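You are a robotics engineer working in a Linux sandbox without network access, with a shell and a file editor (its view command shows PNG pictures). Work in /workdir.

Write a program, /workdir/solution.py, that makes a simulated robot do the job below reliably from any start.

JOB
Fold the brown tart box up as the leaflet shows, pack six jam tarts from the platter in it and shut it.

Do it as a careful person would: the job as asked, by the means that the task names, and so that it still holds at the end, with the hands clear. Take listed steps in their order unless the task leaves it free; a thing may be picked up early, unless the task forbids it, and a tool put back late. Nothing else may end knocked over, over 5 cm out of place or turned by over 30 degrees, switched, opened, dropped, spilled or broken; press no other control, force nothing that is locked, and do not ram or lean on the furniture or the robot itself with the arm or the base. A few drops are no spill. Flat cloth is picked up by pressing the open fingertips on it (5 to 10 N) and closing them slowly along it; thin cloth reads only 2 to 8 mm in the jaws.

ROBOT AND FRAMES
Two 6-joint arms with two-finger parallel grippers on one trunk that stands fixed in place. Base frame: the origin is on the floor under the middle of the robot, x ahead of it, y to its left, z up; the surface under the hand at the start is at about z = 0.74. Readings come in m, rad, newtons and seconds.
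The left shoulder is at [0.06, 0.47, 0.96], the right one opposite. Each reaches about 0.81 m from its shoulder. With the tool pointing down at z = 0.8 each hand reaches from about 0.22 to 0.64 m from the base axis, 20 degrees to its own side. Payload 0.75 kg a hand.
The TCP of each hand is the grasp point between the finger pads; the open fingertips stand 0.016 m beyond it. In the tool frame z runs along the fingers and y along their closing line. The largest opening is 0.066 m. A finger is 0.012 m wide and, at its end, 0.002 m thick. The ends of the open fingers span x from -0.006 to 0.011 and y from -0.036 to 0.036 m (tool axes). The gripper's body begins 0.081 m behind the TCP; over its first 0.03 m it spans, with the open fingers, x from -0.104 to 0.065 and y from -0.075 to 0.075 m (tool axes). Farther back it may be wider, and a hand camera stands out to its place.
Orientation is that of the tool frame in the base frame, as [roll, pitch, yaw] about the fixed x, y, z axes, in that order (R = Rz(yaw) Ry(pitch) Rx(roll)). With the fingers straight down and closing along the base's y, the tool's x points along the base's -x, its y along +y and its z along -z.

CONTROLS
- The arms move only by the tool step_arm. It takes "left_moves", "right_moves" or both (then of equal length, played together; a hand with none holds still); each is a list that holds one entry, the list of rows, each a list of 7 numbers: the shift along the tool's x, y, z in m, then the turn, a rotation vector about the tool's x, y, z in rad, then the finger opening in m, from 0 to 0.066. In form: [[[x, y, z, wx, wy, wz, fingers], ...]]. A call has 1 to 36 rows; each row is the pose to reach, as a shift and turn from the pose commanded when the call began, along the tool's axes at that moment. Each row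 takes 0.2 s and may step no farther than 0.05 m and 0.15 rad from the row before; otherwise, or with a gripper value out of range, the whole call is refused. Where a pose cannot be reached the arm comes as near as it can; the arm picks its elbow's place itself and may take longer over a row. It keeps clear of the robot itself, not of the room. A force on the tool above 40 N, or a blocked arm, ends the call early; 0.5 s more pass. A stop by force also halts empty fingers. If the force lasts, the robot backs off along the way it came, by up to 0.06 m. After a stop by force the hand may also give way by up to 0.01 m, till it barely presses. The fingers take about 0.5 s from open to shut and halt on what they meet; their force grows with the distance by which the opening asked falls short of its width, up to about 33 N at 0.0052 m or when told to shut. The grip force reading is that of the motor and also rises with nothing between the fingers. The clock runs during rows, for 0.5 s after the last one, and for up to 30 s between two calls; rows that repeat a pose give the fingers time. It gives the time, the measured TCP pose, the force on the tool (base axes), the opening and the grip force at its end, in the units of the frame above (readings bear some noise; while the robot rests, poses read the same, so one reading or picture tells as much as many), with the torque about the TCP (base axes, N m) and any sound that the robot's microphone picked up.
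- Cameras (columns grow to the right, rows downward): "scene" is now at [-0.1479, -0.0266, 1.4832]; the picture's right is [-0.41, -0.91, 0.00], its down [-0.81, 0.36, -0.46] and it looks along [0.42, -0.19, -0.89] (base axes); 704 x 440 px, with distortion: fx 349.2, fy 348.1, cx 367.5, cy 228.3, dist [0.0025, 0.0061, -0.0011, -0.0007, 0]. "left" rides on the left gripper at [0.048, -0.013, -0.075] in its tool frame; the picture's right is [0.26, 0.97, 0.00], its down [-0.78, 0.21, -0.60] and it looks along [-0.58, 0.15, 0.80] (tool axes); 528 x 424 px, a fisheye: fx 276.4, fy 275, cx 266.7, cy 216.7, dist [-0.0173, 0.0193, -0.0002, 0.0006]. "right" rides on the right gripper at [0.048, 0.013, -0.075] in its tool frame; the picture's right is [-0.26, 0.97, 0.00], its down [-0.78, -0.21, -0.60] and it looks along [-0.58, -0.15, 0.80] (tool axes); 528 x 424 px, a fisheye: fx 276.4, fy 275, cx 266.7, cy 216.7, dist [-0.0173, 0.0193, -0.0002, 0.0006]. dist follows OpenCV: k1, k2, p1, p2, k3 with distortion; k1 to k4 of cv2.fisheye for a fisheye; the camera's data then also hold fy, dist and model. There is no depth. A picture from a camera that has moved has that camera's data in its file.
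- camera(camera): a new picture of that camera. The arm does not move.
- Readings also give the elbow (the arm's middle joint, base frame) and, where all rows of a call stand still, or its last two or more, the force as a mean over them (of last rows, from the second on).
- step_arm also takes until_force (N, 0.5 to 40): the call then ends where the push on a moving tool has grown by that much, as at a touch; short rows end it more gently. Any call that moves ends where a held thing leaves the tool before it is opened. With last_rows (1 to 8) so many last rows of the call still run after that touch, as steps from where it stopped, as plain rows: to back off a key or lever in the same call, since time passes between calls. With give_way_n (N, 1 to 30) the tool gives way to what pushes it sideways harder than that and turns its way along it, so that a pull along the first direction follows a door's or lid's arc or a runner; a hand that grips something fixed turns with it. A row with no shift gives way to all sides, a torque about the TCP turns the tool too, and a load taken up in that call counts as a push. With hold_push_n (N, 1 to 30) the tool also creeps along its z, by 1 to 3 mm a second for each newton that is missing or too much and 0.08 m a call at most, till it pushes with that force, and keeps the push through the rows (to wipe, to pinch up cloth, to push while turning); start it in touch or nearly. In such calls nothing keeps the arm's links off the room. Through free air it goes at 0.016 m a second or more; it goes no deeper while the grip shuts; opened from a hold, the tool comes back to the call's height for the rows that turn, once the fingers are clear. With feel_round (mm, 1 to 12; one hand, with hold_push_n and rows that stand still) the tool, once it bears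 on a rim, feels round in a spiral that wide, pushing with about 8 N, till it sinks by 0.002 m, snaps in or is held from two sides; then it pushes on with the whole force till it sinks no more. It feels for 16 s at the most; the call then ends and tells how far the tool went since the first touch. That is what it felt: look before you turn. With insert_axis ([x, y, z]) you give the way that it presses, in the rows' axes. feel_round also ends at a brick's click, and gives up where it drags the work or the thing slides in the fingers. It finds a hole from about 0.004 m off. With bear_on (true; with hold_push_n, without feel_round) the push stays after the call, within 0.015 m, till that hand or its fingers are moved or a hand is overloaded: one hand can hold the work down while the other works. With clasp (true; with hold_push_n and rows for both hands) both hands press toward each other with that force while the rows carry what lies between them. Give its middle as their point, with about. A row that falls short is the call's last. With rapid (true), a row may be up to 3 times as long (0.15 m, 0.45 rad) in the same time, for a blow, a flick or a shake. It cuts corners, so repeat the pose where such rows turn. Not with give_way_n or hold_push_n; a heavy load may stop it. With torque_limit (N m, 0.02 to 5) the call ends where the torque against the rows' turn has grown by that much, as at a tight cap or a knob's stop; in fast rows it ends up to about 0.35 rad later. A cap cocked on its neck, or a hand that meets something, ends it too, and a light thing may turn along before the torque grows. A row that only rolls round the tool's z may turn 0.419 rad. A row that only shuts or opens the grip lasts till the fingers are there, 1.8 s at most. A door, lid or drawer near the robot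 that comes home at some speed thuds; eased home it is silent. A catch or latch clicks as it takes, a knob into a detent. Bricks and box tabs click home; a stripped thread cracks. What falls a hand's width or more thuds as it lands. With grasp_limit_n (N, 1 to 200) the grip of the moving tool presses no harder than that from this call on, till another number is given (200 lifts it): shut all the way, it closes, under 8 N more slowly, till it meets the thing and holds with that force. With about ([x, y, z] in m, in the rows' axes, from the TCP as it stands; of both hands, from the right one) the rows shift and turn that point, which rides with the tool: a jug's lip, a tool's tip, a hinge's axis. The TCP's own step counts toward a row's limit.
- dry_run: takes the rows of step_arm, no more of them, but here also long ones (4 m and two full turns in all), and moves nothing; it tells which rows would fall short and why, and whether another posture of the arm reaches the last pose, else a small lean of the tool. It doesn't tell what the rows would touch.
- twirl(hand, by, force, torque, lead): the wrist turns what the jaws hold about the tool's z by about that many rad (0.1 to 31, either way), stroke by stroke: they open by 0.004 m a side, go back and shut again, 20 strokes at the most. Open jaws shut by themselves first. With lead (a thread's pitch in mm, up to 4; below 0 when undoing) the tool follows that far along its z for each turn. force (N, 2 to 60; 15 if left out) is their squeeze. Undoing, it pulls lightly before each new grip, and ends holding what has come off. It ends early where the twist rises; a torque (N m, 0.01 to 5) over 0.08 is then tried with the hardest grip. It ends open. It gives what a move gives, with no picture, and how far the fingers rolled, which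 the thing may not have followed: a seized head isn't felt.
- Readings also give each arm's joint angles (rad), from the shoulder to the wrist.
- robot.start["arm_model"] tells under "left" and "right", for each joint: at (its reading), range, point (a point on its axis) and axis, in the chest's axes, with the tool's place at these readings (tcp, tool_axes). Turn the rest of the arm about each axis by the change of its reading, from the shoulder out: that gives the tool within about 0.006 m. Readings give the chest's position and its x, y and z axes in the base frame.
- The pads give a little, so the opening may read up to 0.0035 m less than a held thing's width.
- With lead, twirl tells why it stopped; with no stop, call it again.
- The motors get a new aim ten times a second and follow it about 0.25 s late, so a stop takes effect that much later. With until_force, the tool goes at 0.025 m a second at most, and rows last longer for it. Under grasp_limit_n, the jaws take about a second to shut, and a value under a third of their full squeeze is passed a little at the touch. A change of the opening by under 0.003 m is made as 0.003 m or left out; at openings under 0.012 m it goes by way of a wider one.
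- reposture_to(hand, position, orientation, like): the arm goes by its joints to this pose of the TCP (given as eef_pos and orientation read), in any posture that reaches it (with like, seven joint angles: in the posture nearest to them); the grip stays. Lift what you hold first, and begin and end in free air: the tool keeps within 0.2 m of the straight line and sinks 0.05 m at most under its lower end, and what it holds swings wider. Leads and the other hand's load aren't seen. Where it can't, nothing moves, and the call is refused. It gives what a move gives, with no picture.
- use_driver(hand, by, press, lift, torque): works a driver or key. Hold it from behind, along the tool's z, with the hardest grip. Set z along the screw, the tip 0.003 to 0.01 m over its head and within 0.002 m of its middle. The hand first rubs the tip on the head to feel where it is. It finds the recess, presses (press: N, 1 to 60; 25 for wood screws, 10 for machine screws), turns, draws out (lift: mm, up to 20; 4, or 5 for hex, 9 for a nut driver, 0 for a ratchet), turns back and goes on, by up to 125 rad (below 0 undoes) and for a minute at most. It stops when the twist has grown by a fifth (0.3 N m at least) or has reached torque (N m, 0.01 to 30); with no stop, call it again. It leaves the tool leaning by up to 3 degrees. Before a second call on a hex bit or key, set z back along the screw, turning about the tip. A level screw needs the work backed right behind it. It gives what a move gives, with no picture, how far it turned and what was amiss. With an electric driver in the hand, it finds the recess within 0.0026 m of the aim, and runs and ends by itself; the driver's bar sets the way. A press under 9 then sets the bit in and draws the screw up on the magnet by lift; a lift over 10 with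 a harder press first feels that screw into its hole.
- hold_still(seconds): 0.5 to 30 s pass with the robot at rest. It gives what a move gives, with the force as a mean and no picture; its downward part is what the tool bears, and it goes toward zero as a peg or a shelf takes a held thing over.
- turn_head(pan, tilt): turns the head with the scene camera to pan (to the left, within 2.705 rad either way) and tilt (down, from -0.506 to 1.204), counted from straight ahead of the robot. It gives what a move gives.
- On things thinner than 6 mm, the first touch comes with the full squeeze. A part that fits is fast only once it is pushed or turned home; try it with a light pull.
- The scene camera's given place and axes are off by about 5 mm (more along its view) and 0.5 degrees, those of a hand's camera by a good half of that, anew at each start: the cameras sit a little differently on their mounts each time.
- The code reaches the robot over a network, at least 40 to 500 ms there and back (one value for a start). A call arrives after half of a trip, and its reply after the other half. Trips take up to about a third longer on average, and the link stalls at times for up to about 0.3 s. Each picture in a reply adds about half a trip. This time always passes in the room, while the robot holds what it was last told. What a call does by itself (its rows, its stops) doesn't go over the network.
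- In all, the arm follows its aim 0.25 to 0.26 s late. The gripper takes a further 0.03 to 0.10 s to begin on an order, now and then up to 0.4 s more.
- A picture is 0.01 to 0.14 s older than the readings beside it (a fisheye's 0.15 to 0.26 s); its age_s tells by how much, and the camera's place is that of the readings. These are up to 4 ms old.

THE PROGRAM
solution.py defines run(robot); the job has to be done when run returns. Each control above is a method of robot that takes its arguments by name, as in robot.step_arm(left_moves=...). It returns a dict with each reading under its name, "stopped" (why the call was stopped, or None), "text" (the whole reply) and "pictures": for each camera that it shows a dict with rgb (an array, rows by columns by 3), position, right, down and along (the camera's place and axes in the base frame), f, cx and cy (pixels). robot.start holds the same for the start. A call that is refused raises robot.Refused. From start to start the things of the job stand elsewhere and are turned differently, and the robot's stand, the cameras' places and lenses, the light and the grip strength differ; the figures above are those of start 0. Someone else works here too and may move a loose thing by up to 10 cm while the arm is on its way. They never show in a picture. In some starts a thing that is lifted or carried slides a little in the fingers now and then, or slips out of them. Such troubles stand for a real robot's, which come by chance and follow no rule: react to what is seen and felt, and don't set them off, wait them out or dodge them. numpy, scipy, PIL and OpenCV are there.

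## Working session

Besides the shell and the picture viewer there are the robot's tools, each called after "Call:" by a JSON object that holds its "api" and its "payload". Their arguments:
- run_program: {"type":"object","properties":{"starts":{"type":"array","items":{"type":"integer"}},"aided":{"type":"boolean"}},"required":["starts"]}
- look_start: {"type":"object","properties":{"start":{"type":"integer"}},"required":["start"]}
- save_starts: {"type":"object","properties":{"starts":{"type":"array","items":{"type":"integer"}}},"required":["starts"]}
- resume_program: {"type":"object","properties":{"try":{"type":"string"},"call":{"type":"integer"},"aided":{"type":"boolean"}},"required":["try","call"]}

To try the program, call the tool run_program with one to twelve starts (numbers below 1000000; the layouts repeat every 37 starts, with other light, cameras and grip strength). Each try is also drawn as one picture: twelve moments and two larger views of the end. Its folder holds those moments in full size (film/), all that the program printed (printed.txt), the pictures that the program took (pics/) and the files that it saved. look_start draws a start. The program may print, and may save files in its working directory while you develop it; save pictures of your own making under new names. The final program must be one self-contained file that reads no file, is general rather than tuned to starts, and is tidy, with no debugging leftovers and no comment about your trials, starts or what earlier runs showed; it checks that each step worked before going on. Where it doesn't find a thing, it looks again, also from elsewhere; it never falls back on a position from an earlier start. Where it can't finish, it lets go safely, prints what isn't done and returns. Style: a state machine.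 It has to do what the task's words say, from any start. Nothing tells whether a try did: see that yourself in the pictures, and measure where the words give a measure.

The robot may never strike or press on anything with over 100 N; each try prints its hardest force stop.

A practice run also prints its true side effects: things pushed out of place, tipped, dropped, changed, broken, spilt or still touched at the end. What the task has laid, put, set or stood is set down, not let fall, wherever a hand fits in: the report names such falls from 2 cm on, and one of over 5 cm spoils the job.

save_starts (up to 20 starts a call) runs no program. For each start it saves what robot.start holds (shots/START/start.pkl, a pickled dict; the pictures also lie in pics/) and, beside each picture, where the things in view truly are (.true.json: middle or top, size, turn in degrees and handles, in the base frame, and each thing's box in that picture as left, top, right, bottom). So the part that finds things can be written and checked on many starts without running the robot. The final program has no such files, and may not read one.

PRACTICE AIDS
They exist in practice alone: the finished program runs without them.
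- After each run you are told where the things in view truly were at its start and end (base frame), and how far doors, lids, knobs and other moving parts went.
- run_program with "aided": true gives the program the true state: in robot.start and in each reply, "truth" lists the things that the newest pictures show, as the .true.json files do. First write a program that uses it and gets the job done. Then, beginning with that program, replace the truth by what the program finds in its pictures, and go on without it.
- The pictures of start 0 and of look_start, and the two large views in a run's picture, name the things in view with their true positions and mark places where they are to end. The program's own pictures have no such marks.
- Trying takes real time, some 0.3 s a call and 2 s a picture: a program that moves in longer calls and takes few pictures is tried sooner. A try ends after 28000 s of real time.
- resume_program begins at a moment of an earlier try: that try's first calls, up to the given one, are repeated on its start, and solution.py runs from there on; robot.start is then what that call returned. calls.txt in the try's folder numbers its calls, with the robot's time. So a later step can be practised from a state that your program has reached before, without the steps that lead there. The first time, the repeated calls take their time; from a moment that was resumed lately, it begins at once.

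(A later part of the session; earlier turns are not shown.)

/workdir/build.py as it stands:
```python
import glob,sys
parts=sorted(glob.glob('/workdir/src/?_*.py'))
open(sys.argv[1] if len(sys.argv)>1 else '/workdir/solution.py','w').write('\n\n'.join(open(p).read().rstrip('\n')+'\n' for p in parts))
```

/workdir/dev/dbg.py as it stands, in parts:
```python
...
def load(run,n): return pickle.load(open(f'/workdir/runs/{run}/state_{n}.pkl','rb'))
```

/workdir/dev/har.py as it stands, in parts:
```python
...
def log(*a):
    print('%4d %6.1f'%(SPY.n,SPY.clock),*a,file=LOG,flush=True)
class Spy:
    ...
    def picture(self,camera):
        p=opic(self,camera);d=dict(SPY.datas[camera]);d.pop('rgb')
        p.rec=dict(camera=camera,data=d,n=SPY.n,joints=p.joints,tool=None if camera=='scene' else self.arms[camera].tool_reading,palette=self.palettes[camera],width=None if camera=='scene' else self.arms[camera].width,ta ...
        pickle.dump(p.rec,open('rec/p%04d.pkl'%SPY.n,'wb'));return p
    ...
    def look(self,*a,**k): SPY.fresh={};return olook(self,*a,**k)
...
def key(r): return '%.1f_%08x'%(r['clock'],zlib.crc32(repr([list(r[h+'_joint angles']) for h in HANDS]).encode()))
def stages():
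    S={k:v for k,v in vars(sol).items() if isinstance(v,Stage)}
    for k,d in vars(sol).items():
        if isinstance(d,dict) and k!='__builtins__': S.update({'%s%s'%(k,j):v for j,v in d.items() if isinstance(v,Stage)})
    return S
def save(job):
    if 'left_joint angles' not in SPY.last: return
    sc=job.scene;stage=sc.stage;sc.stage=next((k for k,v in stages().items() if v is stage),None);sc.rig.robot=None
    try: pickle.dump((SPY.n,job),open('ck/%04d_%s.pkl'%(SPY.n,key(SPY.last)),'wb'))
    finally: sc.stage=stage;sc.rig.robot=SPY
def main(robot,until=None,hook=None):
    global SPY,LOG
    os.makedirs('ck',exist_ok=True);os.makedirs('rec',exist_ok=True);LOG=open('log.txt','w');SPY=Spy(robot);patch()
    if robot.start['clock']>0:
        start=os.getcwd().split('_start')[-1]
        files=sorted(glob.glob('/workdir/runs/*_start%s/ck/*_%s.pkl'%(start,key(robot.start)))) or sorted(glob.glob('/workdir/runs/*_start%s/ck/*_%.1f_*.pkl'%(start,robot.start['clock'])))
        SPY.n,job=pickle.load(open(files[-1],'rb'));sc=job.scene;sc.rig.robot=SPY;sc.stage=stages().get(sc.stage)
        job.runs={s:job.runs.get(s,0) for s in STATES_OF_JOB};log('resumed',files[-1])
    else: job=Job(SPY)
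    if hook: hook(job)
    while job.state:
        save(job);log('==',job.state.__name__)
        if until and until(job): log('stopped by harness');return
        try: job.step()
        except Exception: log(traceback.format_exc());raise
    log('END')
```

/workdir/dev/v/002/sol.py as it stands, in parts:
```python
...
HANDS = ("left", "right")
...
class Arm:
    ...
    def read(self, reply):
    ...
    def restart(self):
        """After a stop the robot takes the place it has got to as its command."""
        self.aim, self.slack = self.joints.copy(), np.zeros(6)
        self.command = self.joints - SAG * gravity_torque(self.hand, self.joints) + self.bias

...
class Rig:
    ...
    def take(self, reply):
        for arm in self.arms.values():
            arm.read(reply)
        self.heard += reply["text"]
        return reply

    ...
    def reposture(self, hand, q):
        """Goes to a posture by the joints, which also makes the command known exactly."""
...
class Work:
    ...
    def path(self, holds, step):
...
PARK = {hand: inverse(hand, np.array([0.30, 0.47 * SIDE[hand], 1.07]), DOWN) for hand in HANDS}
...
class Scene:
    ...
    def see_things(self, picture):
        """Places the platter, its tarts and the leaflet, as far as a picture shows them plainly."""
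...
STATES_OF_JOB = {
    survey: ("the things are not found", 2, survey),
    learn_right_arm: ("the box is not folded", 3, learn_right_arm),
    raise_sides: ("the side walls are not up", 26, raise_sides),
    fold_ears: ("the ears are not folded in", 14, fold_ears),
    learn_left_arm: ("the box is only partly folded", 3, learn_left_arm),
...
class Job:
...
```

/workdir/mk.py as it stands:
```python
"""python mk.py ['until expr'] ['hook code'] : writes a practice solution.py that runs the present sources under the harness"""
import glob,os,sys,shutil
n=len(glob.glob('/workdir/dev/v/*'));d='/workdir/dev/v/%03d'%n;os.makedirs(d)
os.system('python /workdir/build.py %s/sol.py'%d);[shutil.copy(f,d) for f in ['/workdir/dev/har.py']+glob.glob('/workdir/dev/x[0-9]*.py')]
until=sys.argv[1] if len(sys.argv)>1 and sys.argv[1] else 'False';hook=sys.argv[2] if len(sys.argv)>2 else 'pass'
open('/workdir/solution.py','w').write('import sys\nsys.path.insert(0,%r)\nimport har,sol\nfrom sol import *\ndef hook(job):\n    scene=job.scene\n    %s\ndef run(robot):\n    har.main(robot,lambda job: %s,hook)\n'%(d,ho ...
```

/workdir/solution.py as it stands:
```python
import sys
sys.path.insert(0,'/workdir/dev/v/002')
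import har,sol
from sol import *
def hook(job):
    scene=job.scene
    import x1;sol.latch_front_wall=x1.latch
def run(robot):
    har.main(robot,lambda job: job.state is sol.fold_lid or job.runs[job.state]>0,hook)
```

Call:
{"api": "resume_program", "payload": {"try": "136_start5", "call": 322, "aided": true}}

```text
start 5: the program crashed; ended at 545 s after 0 calls; force stops 0; side effects: none; picture: runs/138_start5/film.png
truly, at the start (base frame, m): brown tart box middle [0.441, -0.23, 0.741], turned -170.0 degrees; jam tart middle [0.372, 0.073, 0.761], turned -71.0 degrees; brown tart box inside top [0.441, -0.232, 0.743], turned -170.0 degrees; jam tart middle [0.465, 0.156, 0.761], turned -12.0 degrees; jam tart middle [0.288, 0.162, 0.761], turned -46.0 degrees; jam tart middle [0.458, 0.07, 0.761], turned -48.0 degrees; jam tart middle [0.28, 0.08, 0.761], turned -58.0 degrees; jam tart middle [0.372, 0.16, 0.761], turned -88.0 degrees; platter middle [0.373, 0.117, 0.745], turned -92.0 degrees; brown tart box right front ear middle [0.303, -0.127, 0.741], turned to 0.0 degrees (shut 90.0, open 0.0); brown tart box wall top middle [0.416, -0.084, 0.741], turned to 0.0 degrees (shut 90.0, open 0.0); brown tart box front wall middle [0.42, -0.109, 0.741], turned to -0.0 degrees (shut 90.0, open 0.0); brown tart box inner wall middle [0.412, -0.06, 0.741], turned to 0.0 degrees (shut 90.0, open 0.0); brown tart box right side middle [0.324, -0.25, 0.741], turned to 0.0 degrees (shut 90.0, open 0.0); brown tart box left front ear middle [0.536, -0.087, 0.741], turned to 0.0 degrees (shut 90.0, open 0.0); brown tart box left side middle [0.557, -0.211, 0.741], turned to 0.0 degrees (shut 90.0, open 0.0)
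truly, at the end (base frame, m): brown tart box middle [0.425, -0.188, 0.741], turned 173.0 degrees; jam tart middle [0.372, 0.073, 0.761], turned -71.0 degrees; brown tart box inside top [0.424, -0.189, 0.743], turned 173.0 degrees; jam tart middle [0.465, 0.156, 0.761], turned -12.0 degrees; jam tart middle [0.288, 0.162, 0.761], turned -46.0 degrees; jam tart middle [0.458, 0.07, 0.761], turned -48.0 degrees; jam tart middle [0.28, 0.08, 0.761], turned -58.0 degrees; jam tart middle [0.372, 0.16, 0.761], turned -88.0 degrees; brown tart box right front ear middle [0.359, -0.069, 0.77], turned to 65.2 degrees (shut 90.0, open 0.0); brown tart box inner wall middle [0.445, -0.031, 0.773], turned to 49.9 degrees (shut 90.0, open 0.0); brown tart box wall top middle [0.444, -0.042, 0.753], turned to 2.6 degrees (shut 90.0, open 0.0); brown tart box front wall middle [0.441, -0.066, 0.747], turned to 14.2 degrees (shut 90.0, open 0.0); brown tart box right side middle [0.322, -0.174, 0.762], turned to 70.2 degrees (shut 90.0, open 0.0); brown tart box left front ear middle [0.52, -0.088, 0.77], turned to 61.1 degrees (shut 90.0, open 0.0); platter middle [0.373, 0.117, 0.745], turned -92.0 degrees; brown tart box left side middle [0.527, -0.201, 0.762], turned to 70.6 degrees (shut 90.0, open 0.0)
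truly, parts that move: brown tart box right front ear turns from 90 (shut) to 0 (open) degrees: 0 at the start, -0.7 to 68.6 on the way, 65.2 at the end; brown tart box wall top turns from 90 (shut) to 0 (open) degrees: 0 at the start, 0 to 12.6 on the way, 2.6 at the end; brown tart box front wall turns from 90 (shut) to 0 (open) degrees: -0 at the start, -0 to 25.1 on the way, 14.2 at the end; brown tart box inner wall turns from 90 (shut) to 0 (open) degrees: 0 at the start, 0 to 76.2 on the way, 49.9 at the end; brown tart box right side turns from 90 (shut) to 0 (open) degrees: 0 at the start, -0.1 to 134.9 on the way, 70.2 at the end; brown tart box left front ear turns from 90 (shut) to 0 (open) degrees: 0 at the start, -1.6 to 61.8 on the way, 61.1 at the end; brown tart box left side turns from 90 (shut) to 0 (open) degrees: 0 at the start, -0.1 to 136.3 on the way, 70.6 at the end; brown tart box right lid wing turns from 90 (shut) to 0 (open) degrees: 0 at the start, 0 to 0 on the way, 0 at the end
Traceback (most recent call last):
  File "solution.py", line 9, in run
    har.main(robot,lambda job: job.state is sol.fold_lid or job.runs[job.state]>0,hook)
    ~~~~~~~~^^^^^^^^^^^^^^^^^^^^^^^^^^^^^^^^^^^^^^^^^^^^^^^^^^^^^^^^^^^^^^^^^^^^^^^^^^^
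  File "/workdir/dev/v/002/har.py", line 91, in main
    SPY.n,job=pickle.load(open(files[-1],'rb'));sc=job.scene;sc.rig.robot=SPY;sc.stage=stages().get(sc.stage)
                               ~~~~~^^^^
IndexError: list index out of range
```

```bash
cd /workdir; python - <<'E'
p='dev/har.py';s=open(p).read()
s=s.replace('''    if 'left_joint angles' not in SPY.last: return
''','')
s=s.replace("open('ck/%04d_%s.pkl'%(SPY.n,key(SPY.last)),'wb')","open('ck/%04d_%.1f_%s.pkl'%(SPY.n,SPY.clock,job.state.__name__),'wb')")
a=s.index("        files=sorted(glob.glob('/workdir/runs/*_start%s/ck");b=s.index("    else: job=Job(SPY)")
s=s[:a]+'''        now=robot.start['clock'];files=[f for f in sorted(glob.glob('/workdir/runs/%s_start%s/ck/*.pkl'%(source,start))) if -0.2<now-float(os.path.basename(f).split('_')[1])<4]
        if files:
            files.sort(key=lambda f:(f.split('/')[3],float(os.path.basename(f).split('_')[1]),os.path.getmtime(f)))
            SPY.n,job=pickle.load(open(files[-1],'rb'));sc=job.scene;sc.rig.robot=SPY;sc.stage=stages().get(sc.stage);log('resumed',files[-1],now)
        else: job=rebuild('/workdir/runs/136_start'+start,now)
        job.runs={s:0 for s in STATES_OF_JOB}
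'''+s[b:]
s=s.replace("def main(robot,until=None,hook=None):","""def rebuild(d,now):
    n=max(int(l.split()[0]) for l in open(d+'/log.txt') if l.split()[2:3]==['=='] and float(l.split()[1])<now+0.2)
    _,job=pickle.load(open(sorted(glob.glob(d+'/ck/*.pkl'))[0],'rb'));sc=job.scene;sc.rig.robot=SPY;SPY.n=n
    f=pickle.load(open([f for f in sorted(glob.glob(d+'/rec/f*.pkl')) if int(os.path.basename(f)[1:5])<=n][-1],'rb'))
    e=sc.estimate;e.x,e.cov=f['x'],f['cov'];e.last_seen=e.angles;sc.rig.take(SPY.start)
    for h in HANDS: sc.rig.arms[h].restart();sc.rig.arms[h].grip=sc.rig.arms[h].width
    for h in HANDS: sc.rig.reposture(h,PARK[h])
    sc.see_things(sc.rig.picture('scene'));sc.look();job.state=close_front;log('rebuilt',d,n);return job
def main(robot,until=None,hook=None,source='*'):""")
open(p,'w').write(s)
E
sed -n 1,140p src/e_estimate.py
```

```text
# ---------------------------------------------------------------- the estimate

SCENE = slice(0, 6)
OFFSETS = {"left": slice(6, 12), "right": slice(20, 26)}
FLEX = {"left": slice(12, 14), "right": slice(26, 28)}
MOUNT = {"left": slice(14, 20), "right": slice(28, 34)}
BOX = slice(34, 37)                         # x, y and yaw
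ANGLE = {name: BOX.stop + i for i, name in enumerate(FOLDS)}
STATES = BOX.stop + len(FOLDS)
JITTER = np.array([0.5 * MM] * 3 + [0.15 * DEG] * 3)        # what the model misses of a hand camera's pose
# The outline of a finger's end as the hand's camera sees it: tool x and z, in the plane of its pad.
FINGER_BESIDE_CAMERA = np.array([(19.2, -11.5), (9.3, 16.2), (-1.0, 16.3), (-2.4, 2.8)]) * MM
FINGER_ACROSS = np.array([(14.6, -1.3), (9.3, 16.2), (-1.0, 16.3), (-3.7, 4.1)]) * MM


class Estimate:
    """A Kalman filter over the cameras' and joints' errors, the box's pose and its folds."""

    def __init__(self):
        self.x = np.zeros(STATES)
        spread = np.full(STATES, 0.3 * DEG)
        spread[SCENE] = [6 * MM] * 3 + [0.6 * DEG] * 3
        for hand in HANDS:
            spread[OFFSETS[hand]] = np.array([1.5, 1, 1, 4, 2, 2]) * DEG
            spread[FLEX[hand]] = 0.05 * DEG
            self.x[FLEX[hand]] = np.array([0.01, -0.12]) * DEG
            spread[MOUNT[hand]] = [2.5 * MM] * 3 + [0.3 * DEG] * 3
        self.cov = np.diag(spread ** 2)
        self.last_seen = self.angles

    def joint_error(self, hand, q):
        error = self.x[OFFSETS[hand]].copy()
        error[1:3] += self.x[FLEX[hand]] * gravity_torque(hand, q)[1:3]
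        return error

    def true_joints(self, hand, reading):
        return reading + self.joint_error(hand, reading)

    def reading_for(self, hand, q):
        return q - self.joint_error(hand, q - self.x[OFFSETS[hand]])

    def place_camera(self, picture, jitter=np.zeros(6)):
        """Sets the picture's true pose; returns how its shift and turn follow the states."""
        follow = np.zeros((6, STATES))
        eye, axes = picture.mount
        if picture.camera == "scene":
            eye, axes = eye + self.x[SCENE][:3], rot(self.x[SCENE][3:]) @ axes
            follow[:, SCENE] = np.eye(6)
        else:
            hand = picture.camera
            tcp, tool, points, joint_axes = chain(hand, self.true_joints(hand, picture.joints))
            mount = self.x[MOUNT[hand]]
            eye, axes = tcp + tool @ (eye + mount[:3]), tool @ rot(mount[3:]) @ axes
            jacobian = np.r_[cross(joint_axes, eye - points).T, joint_axes.T]
            follow[:, OFFSETS[hand]] = jacobian
            follow[:, FLEX[hand]] = (jacobian * gravity_torque(hand, picture.joints))[:, 1:3]
            follow[:, MOUNT[hand]] = np.kron(np.eye(2), tool)
        picture.eye, picture.axes = eye + jitter[:3], rot(jitter[3:]) @ axes
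        return follow

    def fit_fingers(self, picture, width):
        """Learns how a hand's camera sits from where it sees the fingertips; returns how many it saw."""
        hand, mount = picture.camera, MOUNT[picture.camera]
        found = 0
        for side, outline in ((-SIDE[hand], FINGER_BESIDE_CAMERA), (SIDE[hand], FINGER_ACROSS)):
            corners = np.insert(outline, 1, side * width / 2, axis=1)

            def seen(error):
                picture.eye, picture.axes = picture.mount[0] + error[:3], rot(error[3:]) @ picture.mount[1]
                return picture.project(corners)

            pixels = seen(self.x[mount])
            along = np.linspace(0.1, 0.9, 9)[:, None]
            points = np.concatenate([a + (b - a) * along for a, b in zip(pixels, pixels[1:])])
            normals = np.repeat(unit(np.diff(pixels, axis=0))[:, ::-1] * [1, -1], len(along), axis=0)
            normals *= np.sign(((points - (pixels[0] + pixels[3]) / 2) * normals).sum(1))[:, None]
            shift, score = np.zeros(2), 0
            for reach, step, layer, most in ((28, 1, picture.light, 0.7), (1.5, 0.15, np.exp(picture.light), 255)):
                grid = shift + np.array(list(itertools.product(np.arange(-reach, reach + step / 2, step), repeat=2)))
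                spots = points + grid[:, None]
                scores = np.clip(read_map(layer, spots + step ** 0.2 * 1.4 * normals)
                                 - read_map(layer, spots - step ** 0.2 * 1.4 * normals), 0, most).mean(1)
                shift, score = grid[scores.argmax()], score or scores.max()
            if score < 0.55:
                continue
            jacobian = np.zeros((2, STATES))
            jacobian[:, mount] = np.column_stack([(seen(self.x[mount] + 1e-5 * e) - pixels)[1:3].mean(0) / 1e-5
                                                  for e in np.eye(6)])
            gain = self.cov @ jacobian.T @ np.linalg.inv(jacobian @ self.cov @ jacobian.T + 0.7 ** 2 * np.eye(2))
            self.x += gain @ shift
            self.cov -= gain @ jacobian @ self.cov
            found += 1
        self.place_camera(picture)
        return found

    @property
    def place(self):
        """The box's x, y and yaw."""
        return self.x[BOX].copy()

    @property
    def angles(self):
        """The folds in degrees."""
        return {name: self.x[ANGLE[name]] / DEG for name in FOLDS}

    def doubt(self, fold):
        return np.sqrt(self.cov[ANGLE[fold], ANGLE[fold]]) / DEG

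    def poses(self):
        return panel_poses(table_frame(self.place), self.angles)

    def forget(self, index, value, spread):
        self.x[index] = value
        self.cov[index, :] = self.cov[:, index] = 0
        self.cov[index, index] = spread ** 2

    def expect(self, fold, angle, spread):
        self.forget(ANGLE[fold], angle * DEG, spread * DEG)

    def doubt_folds(self):
        """After a step has gone wrong, its folds may be anywhere between what was seen and what was expected."""
        for fold, angle in self.angles.items():
            seen = self.last_seen[fold]
            self.expect(fold, (angle + seen) / 2, abs(angle - seen) / 3 + max(self.doubt(fold), 2))

    def put_box(self, place, spread):
        for k, value, s in zip(range(BOX.start, BOX.stop), place, (spread, spread, 4 * spread)):
            self.forget(k, value, s)

    def loosen_box(self, spread):
        self.cov[BOX, BOX] += np.diag([spread, spread, 4 * spread]) ** 2


# ---------------------------------------------------------------- fitting the box to pictures

class Sight:
    """The box's edges as one picture should show them."""

    def __init__(self, estimate, picture, panels=NAMES, jitter=np.zeros(6)):
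        self.picture, self.follow = picture, estimate.place_camera(picture, jitter)
```

```bash
cd /workdir; python mk.py "job.state is sol.fold_lid or job.runs[job.state]>0" "import x1;sol.latch_front_wall=x1.latch"; cat > lg.sh <<'E'
#!/bin/bash
# lg.sh RUNGLOB [from-pattern] : compact log
for d in runs/$1; do echo "#### $d"; awk -v p="${2:-.}" '$0~p{f=1} f' $d/log.txt | sed -E 's/ +/ /g; s/\[ /[/g; s/\. / /g; s/\.\]/]/g; s/ miss//' | cut -c1-${W:-200} | grep -v "${X:-@@@}" | head -${N:-200}; done
E
chmod +x lg.sh
```

```text
/workdir/dev/v/003
```

Call:
{"api": "resume_program", "payload": {"try": "136_start5", "call": 322, "aided": true}}

```text
start 5: the program ran to its end; ended at 671 s after 80 calls; force stops 0; side effects: none; picture: runs/139_start5/film.png
truly, at the start (base frame, m): brown tart box middle [0.441, -0.23, 0.741], turned -170.0 degrees; jam tart middle [0.372, 0.073, 0.761], turned -71.0 degrees; brown tart box inside top [0.441, -0.232, 0.743], turned -170.0 degrees; jam tart middle [0.465, 0.156, 0.761], turned -12.0 degrees; jam tart middle [0.288, 0.162, 0.761], turned -46.0 degrees; jam tart middle [0.458, 0.07, 0.761], turned -48.0 degrees; jam tart middle [0.28, 0.08, 0.761], turned -58.0 degrees; jam tart middle [0.372, 0.16, 0.761], turned -88.0 degrees; platter middle [0.373, 0.117, 0.745], turned -92.0 degrees; brown tart box right front ear middle [0.303, -0.127, 0.741], turned to 0.0 degrees (shut 90.0, open 0.0); brown tart box wall top middle [0.416, -0.084, 0.741], turned to 0.0 degrees (shut 90.0, open 0.0); brown tart box front wall middle [0.42, -0.109, 0.741], turned to -0.0 degrees (shut 90.0, open 0.0); brown tart box inner wall middle [0.412, -0.06, 0.741], turned to 0.0 degrees (shut 90.0, open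 0.0); brown tart box right side middle [0.324, -0.25, 0.741], turned to 0.0 degrees (shut 90.0, open 0.0); brown tart box left front ear middle [0.536, -0.087, 0.741], turned to 0.0 degrees (shut 90.0, open 0.0); brown tart box left side middle [0.557, -0.211, 0.741], turned to 0.0 degrees (shut 90.0, open 0.0)
truly, at the end (base frame, m): brown tart box middle [0.427, -0.198, 0.741], turned 175.0 degrees; jam tart middle [0.372, 0.073, 0.761], turned -71.0 degrees; brown tart box inside top [0.427, -0.2, 0.743], turned 175.0 degrees; jam tart middle [0.465, 0.156, 0.761], turned -12.0 degrees; jam tart middle [0.288, 0.162, 0.761], turned -46.0 degrees; jam tart middle [0.458, 0.07, 0.761], turned -48.0 degrees; jam tart middle [0.28, 0.08, 0.761], turned -58.0 degrees; jam tart middle [0.372, 0.16, 0.761], turned -88.0 degrees; brown tart box right front ear middle [0.365, -0.095, 0.764], turned to 89.5 degrees (shut 90.0, open 0.0); brown tart box front wall middle [0.435, -0.097, 0.763], turned to 89.3 degrees (shut 90.0, open 0.0); brown tart box inner wall middle [0.435, -0.104, 0.764], turned to 94.1 degrees (shut 90.0, open 0.0); brown tart box wall top middle [0.435, -0.1, 0.785], turned to 84.9 degrees (shut 90.0, open 0.0); brown tart box left front ear middle [0.505, -0.106, 0.764], turned to 89.5 degrees (shut 90.0, open 0.0); brown tart box right side middle [0.33, -0.19, 0.763], turned to 88.8 degrees (shut 90.0, open 0.0); brown tart box left side middle [0.524, -0.206, 0.763], turned to 88.8 degrees (shut 90.0, open 0.0); brown tart box right back ear middle [0.347, -0.292, 0.763], turned to 87.1 degrees (shut 90.0, open 0.0)
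truly, parts that move: brown tart box right front ear turns from 90 (shut) to 0 (open) degrees: 0 at the start, 0 to 91.1 on the way, 89.5 at the end; brown tart box wall top turns from 90 (shut) to 0 (open) degrees: 0 at the start, 0 to 84.9 on the way, 84.9 at the end; brown tart box front wall turns from 90 (shut) to 0 (open) degrees: -0 at the start, -0 to 90.7 on the way, 89.3 at the end; brown tart box inner wall turns from 90 (shut) to 0 (open) degrees: 0 at the start, 0 to 126.9 on the way, 94.1 at the end; brown tart box right side turns from 90 (shut) to 0 (open) degrees: 0 at the start, 0 to 90.9 on the way, 88.8 at the end; brown tart box left front ear turns from 90 (shut) to 0 (open) degrees: 0 at the start, 0 to 90.1 on the way, 89.5 at the end; brown tart box left side turns from 90 (shut) to 0 (open) degrees: 0 at the start, 0 to 91 on the way, 88.8 at the end; brown tart box lid flap turns from 90 (shut) to 0 (open) degrees: 0.2 at the start, 0.2 to 0.2 on the way, 0.2 at the end
```

```bash
cd /workdir; ./lg.sh "139_*"
```

```text
#### runs/139_start5
 326 548.2 fit s [98] at [425.7 -182.8 -7.2] err [0.7 5.2 -0.2] fro15 inn52 bac24/25 fs71 ffe62 fbe86/86 ns70/70 nfe64 nbe86/87
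 326 548.2 rebuilt /workdir/runs/136_start5 322
 326 548.2 == close_front
 326 548.2 > move_box [425 -190 -87.3]
 329 556.0 fit sr [98 93] at [425.9 -182.9 -7.1] err [0.9 5.1 -0.1] fro15/14 inn52 bac24/25 fs71/71 ffe62/61 fbe86/86 ns70 nfe64 nbe86/87
 330 558.6 do r move_box 1579 [0.9 0.1 -0.4] w 26.9/26 sq 0 F [2 1 1]
 335 565.0 do r take_card 1328 [0.1 1.2 0.1] w 1.9/0 sq 31 F [-4 -2 1]
 336 566.5 do r move_box 1582 [1.3 -0.5 0.2] w 1.9/0 sq 31 F [-6 -2 2]
 337 569.0 do r let_go 1335 [1.3 -0.4 0.7] w 25.9/26 sq 0 F [-0 -0 -2]
 339 569.0 fit sr [98 93] at [425.2 -191.7 -5.5] err [1.2 4.3 0.5] fro15/14 inn52 bac24/25 fs71/71 ffe62/61 fbe86/86 ns70 nfe64 nbe86/87
 339 569.0 > roll_front_wall
 342 571.6 fit sr [98 96] at [425.6 -192.2 -5.4] err [1.6 3.8 0.6] fro15/14 inn52 bac24/25 fs71/71 ffe62/61 fbe86/86 ns70 nfe64 nbe86/87
 343 574.2 do r roll_front_wall 1980 [-1.3 2.1 0.6] w 25.9/26 sq 0 F [0 -0 2]
 348 580.7 do r take_card 1328 [1 2.4 2.5] w 1.9/0 sq 31 F [3 1 0]
 349 582.5 do r roll_front_wall 1982 [2.1 1.8 2.5] w 1.9/0 sq 30 F [1 -0 21]
 352 587.8 fit sl [98 96] at [425.9 -191.8 -5.6] err [1.9 4.2 0.4] fro15/14 top1/3 inn52/50 bac24/25 fs71/75 ffe62/61 fbe86/86 ns70 nfe65/65 nbe86
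 353 590.5 do l roll_front_wall 1988 [-0.2 -0.1 0.7] w 65.9/66 sq 0 F [-1 3 2]
 354 595.0 do l roll_front_wall 1991 [0.9 2.2 -1.3] w 65.9/66 sq 0 F [-3 7 3]
 355 596.7 do r roll_front_wall 1993 [1.9 1.3 2.2] w 1.9/0 sq 31 F [2 1 22]
 356 601.3 do l roll_front_wall 1994 [-1.3 -2 2.7] w 42.6/41 sq 1 F [-4 4 8]
 358 610.6 do l roll_front_wall 1995 [-1 -5.2 2.9] w 34.2/34 sq 1 F [-2 3 6]
 359 615.8 do l roll_front_wall 1996 [-1 -8.4 11.8] w 21.8/10 sq 11 F [-3 3 10]
 360 618.3 do l roll_front_wall 1998 [-0.8 -5.2 6.6] w 13.8/0 sq 22 F [-1 3 6]
 361 620.3 do l roll_front_wall 2001 [-0.7 -4.7 6.6] w 13.1/0 sq 20 F [-2 4 8]
 362 623.2 do l roll_front_wall 2001 [-1 -4 6.3] w 10.6/0 sq 31 F [-2 3 9]
 363 625.2 do l roll_front_wall 2001 [-0.8 -3.1 5.9] w 9.3/0 sq 31 F [-2 4 10]
 364 626.2 do r roll_front_wall 2004 [1.2 1.2 2 ] w 1.9/0 sq 31 F [-1 0 19]
 365 629.2 do r let_go 1335 [-0 0 1.5] w 25.9/26 sq 0 F [4 2 -1]
 365 629.2 == latch_front
 368 631.5 fit sr [91 100] at [426.3 -192.6 -5.4] err [2.3 4.4 0.6] TILT 1 fro90/91 top66/52* inn137/123* bac25 fs89/91 ffe90/90 fbe86 ns86/87 nfe90/90 nbe86/87
 369 634.5 do r aim 2021 [-2 -0.4 -1.2] w 11.8/12 sq 0 F [-0 0 2]
 374 640.4 do r press 2028 [1.1 -0.4 3.6] w 11.5/12 sq 0 F [1 2 5]
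 375 641.7 do r press 2028 [2 -0.7 3.5] w 11.8/12 sq 0 F [2 2 12]
 376 643.2 do r press 2028 [3 -1 3.4] w 11.8/12 sq 0 F [-2 -3 18]
 377 643.2 TRUE pressed nfe90 ffe90 top58 inn121 fro91 ns88 fs91 nbe87 [425 -197 -6 3]
 378 645.1 do l latch 8 [-1.3 -0.6 2.8] w 15.7/15 sq 2 F [-4 8 3]
 379 645.1 TRUE w15 nfe90 ffe90 top58 inn104 fro89 ns87 fs87 nbe87 [424 -197 -6 0]
 380 647.0 do l latch 9 [-5.2 -5 6.1] w 16.0/15 sq 3 F [-6 8 6]
 381 647.0 TRUE deep nfe90 ffe90 top63 inn106 fro89 ns87 fs87 nbe87 [427 -199 -5 0]
 382 649.7 do l latch 11 [-4.3 -4.7 4.8] w 8.3/0 sq 32 F [3 -8 0]
 383 649.7 TRUE firm nfe90 ffe90 top66 inn114 fro90 ns88 fs88 nbe87 [428 -200 -4 1]
 384 651.4 do r press 2028 [4.6 -2.9 2.5] w 11.5/12 sq 0 F [-1 -1 22]
 385 652.7 do r press 2028 [5.9 -4.3 2.5] w 11.5/12 sq 0 F [-3 -4 24]
 386 655.0 do l latch 13 [-4 -4 4.6] w 13.1/12 sq 6 F [-5 6 4]
 387 655.0 TRUE w12 nfe90 ffe90 top72 inn101 fro89 ns88 fs88 nbe87 [427 -199 -5 0]
 388 657.6 do l latch 11 [-3.8 -3.6 4.5] w 8.3/0 sq 29 F [2 -6 1]
 389 657.6 TRUE firm nfe90 ffe90 top71 inn109 fro90 ns88 fs88 nbe87 [427 -199 -5 1]
 390 659.3 do r press 2028 [7.9 -5.6 2 ] w 11.2/12 sq 0 F [4 1 23]
 391 660.6 do r press 2028 [9.7 -6.7 2.1] w 11.5/12 sq 0 F [-1 -4 25]
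 392 662.4 ! step_arm ['heard: click, click']
 392 662.4 do l latch 13 [-2.6 -2.1 0.8] w 12.5/12 sq 0 F [-4 7 1]
 393 662.4 TRUE w12 nfe90 ffe90 top81 inn98 fro89 ns89 fs89 nbe87 [427 -199 -5 0]
 394 664.3 do l latch 15 [-1 0.2 -0.1] w 30.4/30 sq 0 F [4 -7 -3]
 395 664.3 TRUE w30 nfe90 ffe90 top81 inn98 fro89 ns89 fs89 nbe87 [427 -199 -5 0]
 396 665.9 do r press 2028 [11.4 -9.5 0.9] w 11.5/12 sq 0 F [-1 -4 27]
 397 667.3 do r press 2028 [13.5 -11.9 0.7] w 10.9/12 sq 0 F [5 0 32]
 398 667.3 TRUE pressed nfe90 ffe90 top84 inn95 fro89 ns89 fs89 nbe87 [427 -199 -5 0]
 399 669.5 do r lift 2037 [2.4 -0.7 1.2] w 11.8/12 sq 0 F [1 1 -2]
 400 669.5 TRUE lifted nfe90 fro89 inn94 top85 ffe90 ns89 fs89 nbe87 [427 -198 -5 0]
 402 669.5 fit sr [97 98] at [428.3 -194.4 -5.2] err [1.3 3.6 -0.2] fro89/89 top90/85 inn90/94 bac24 fs89/89 ffe89/90 fbe86 ns89/89 nfe90/90 nbe86/87
 402 669.5 == fold_lid
 402 669.5 stopped by harness
```

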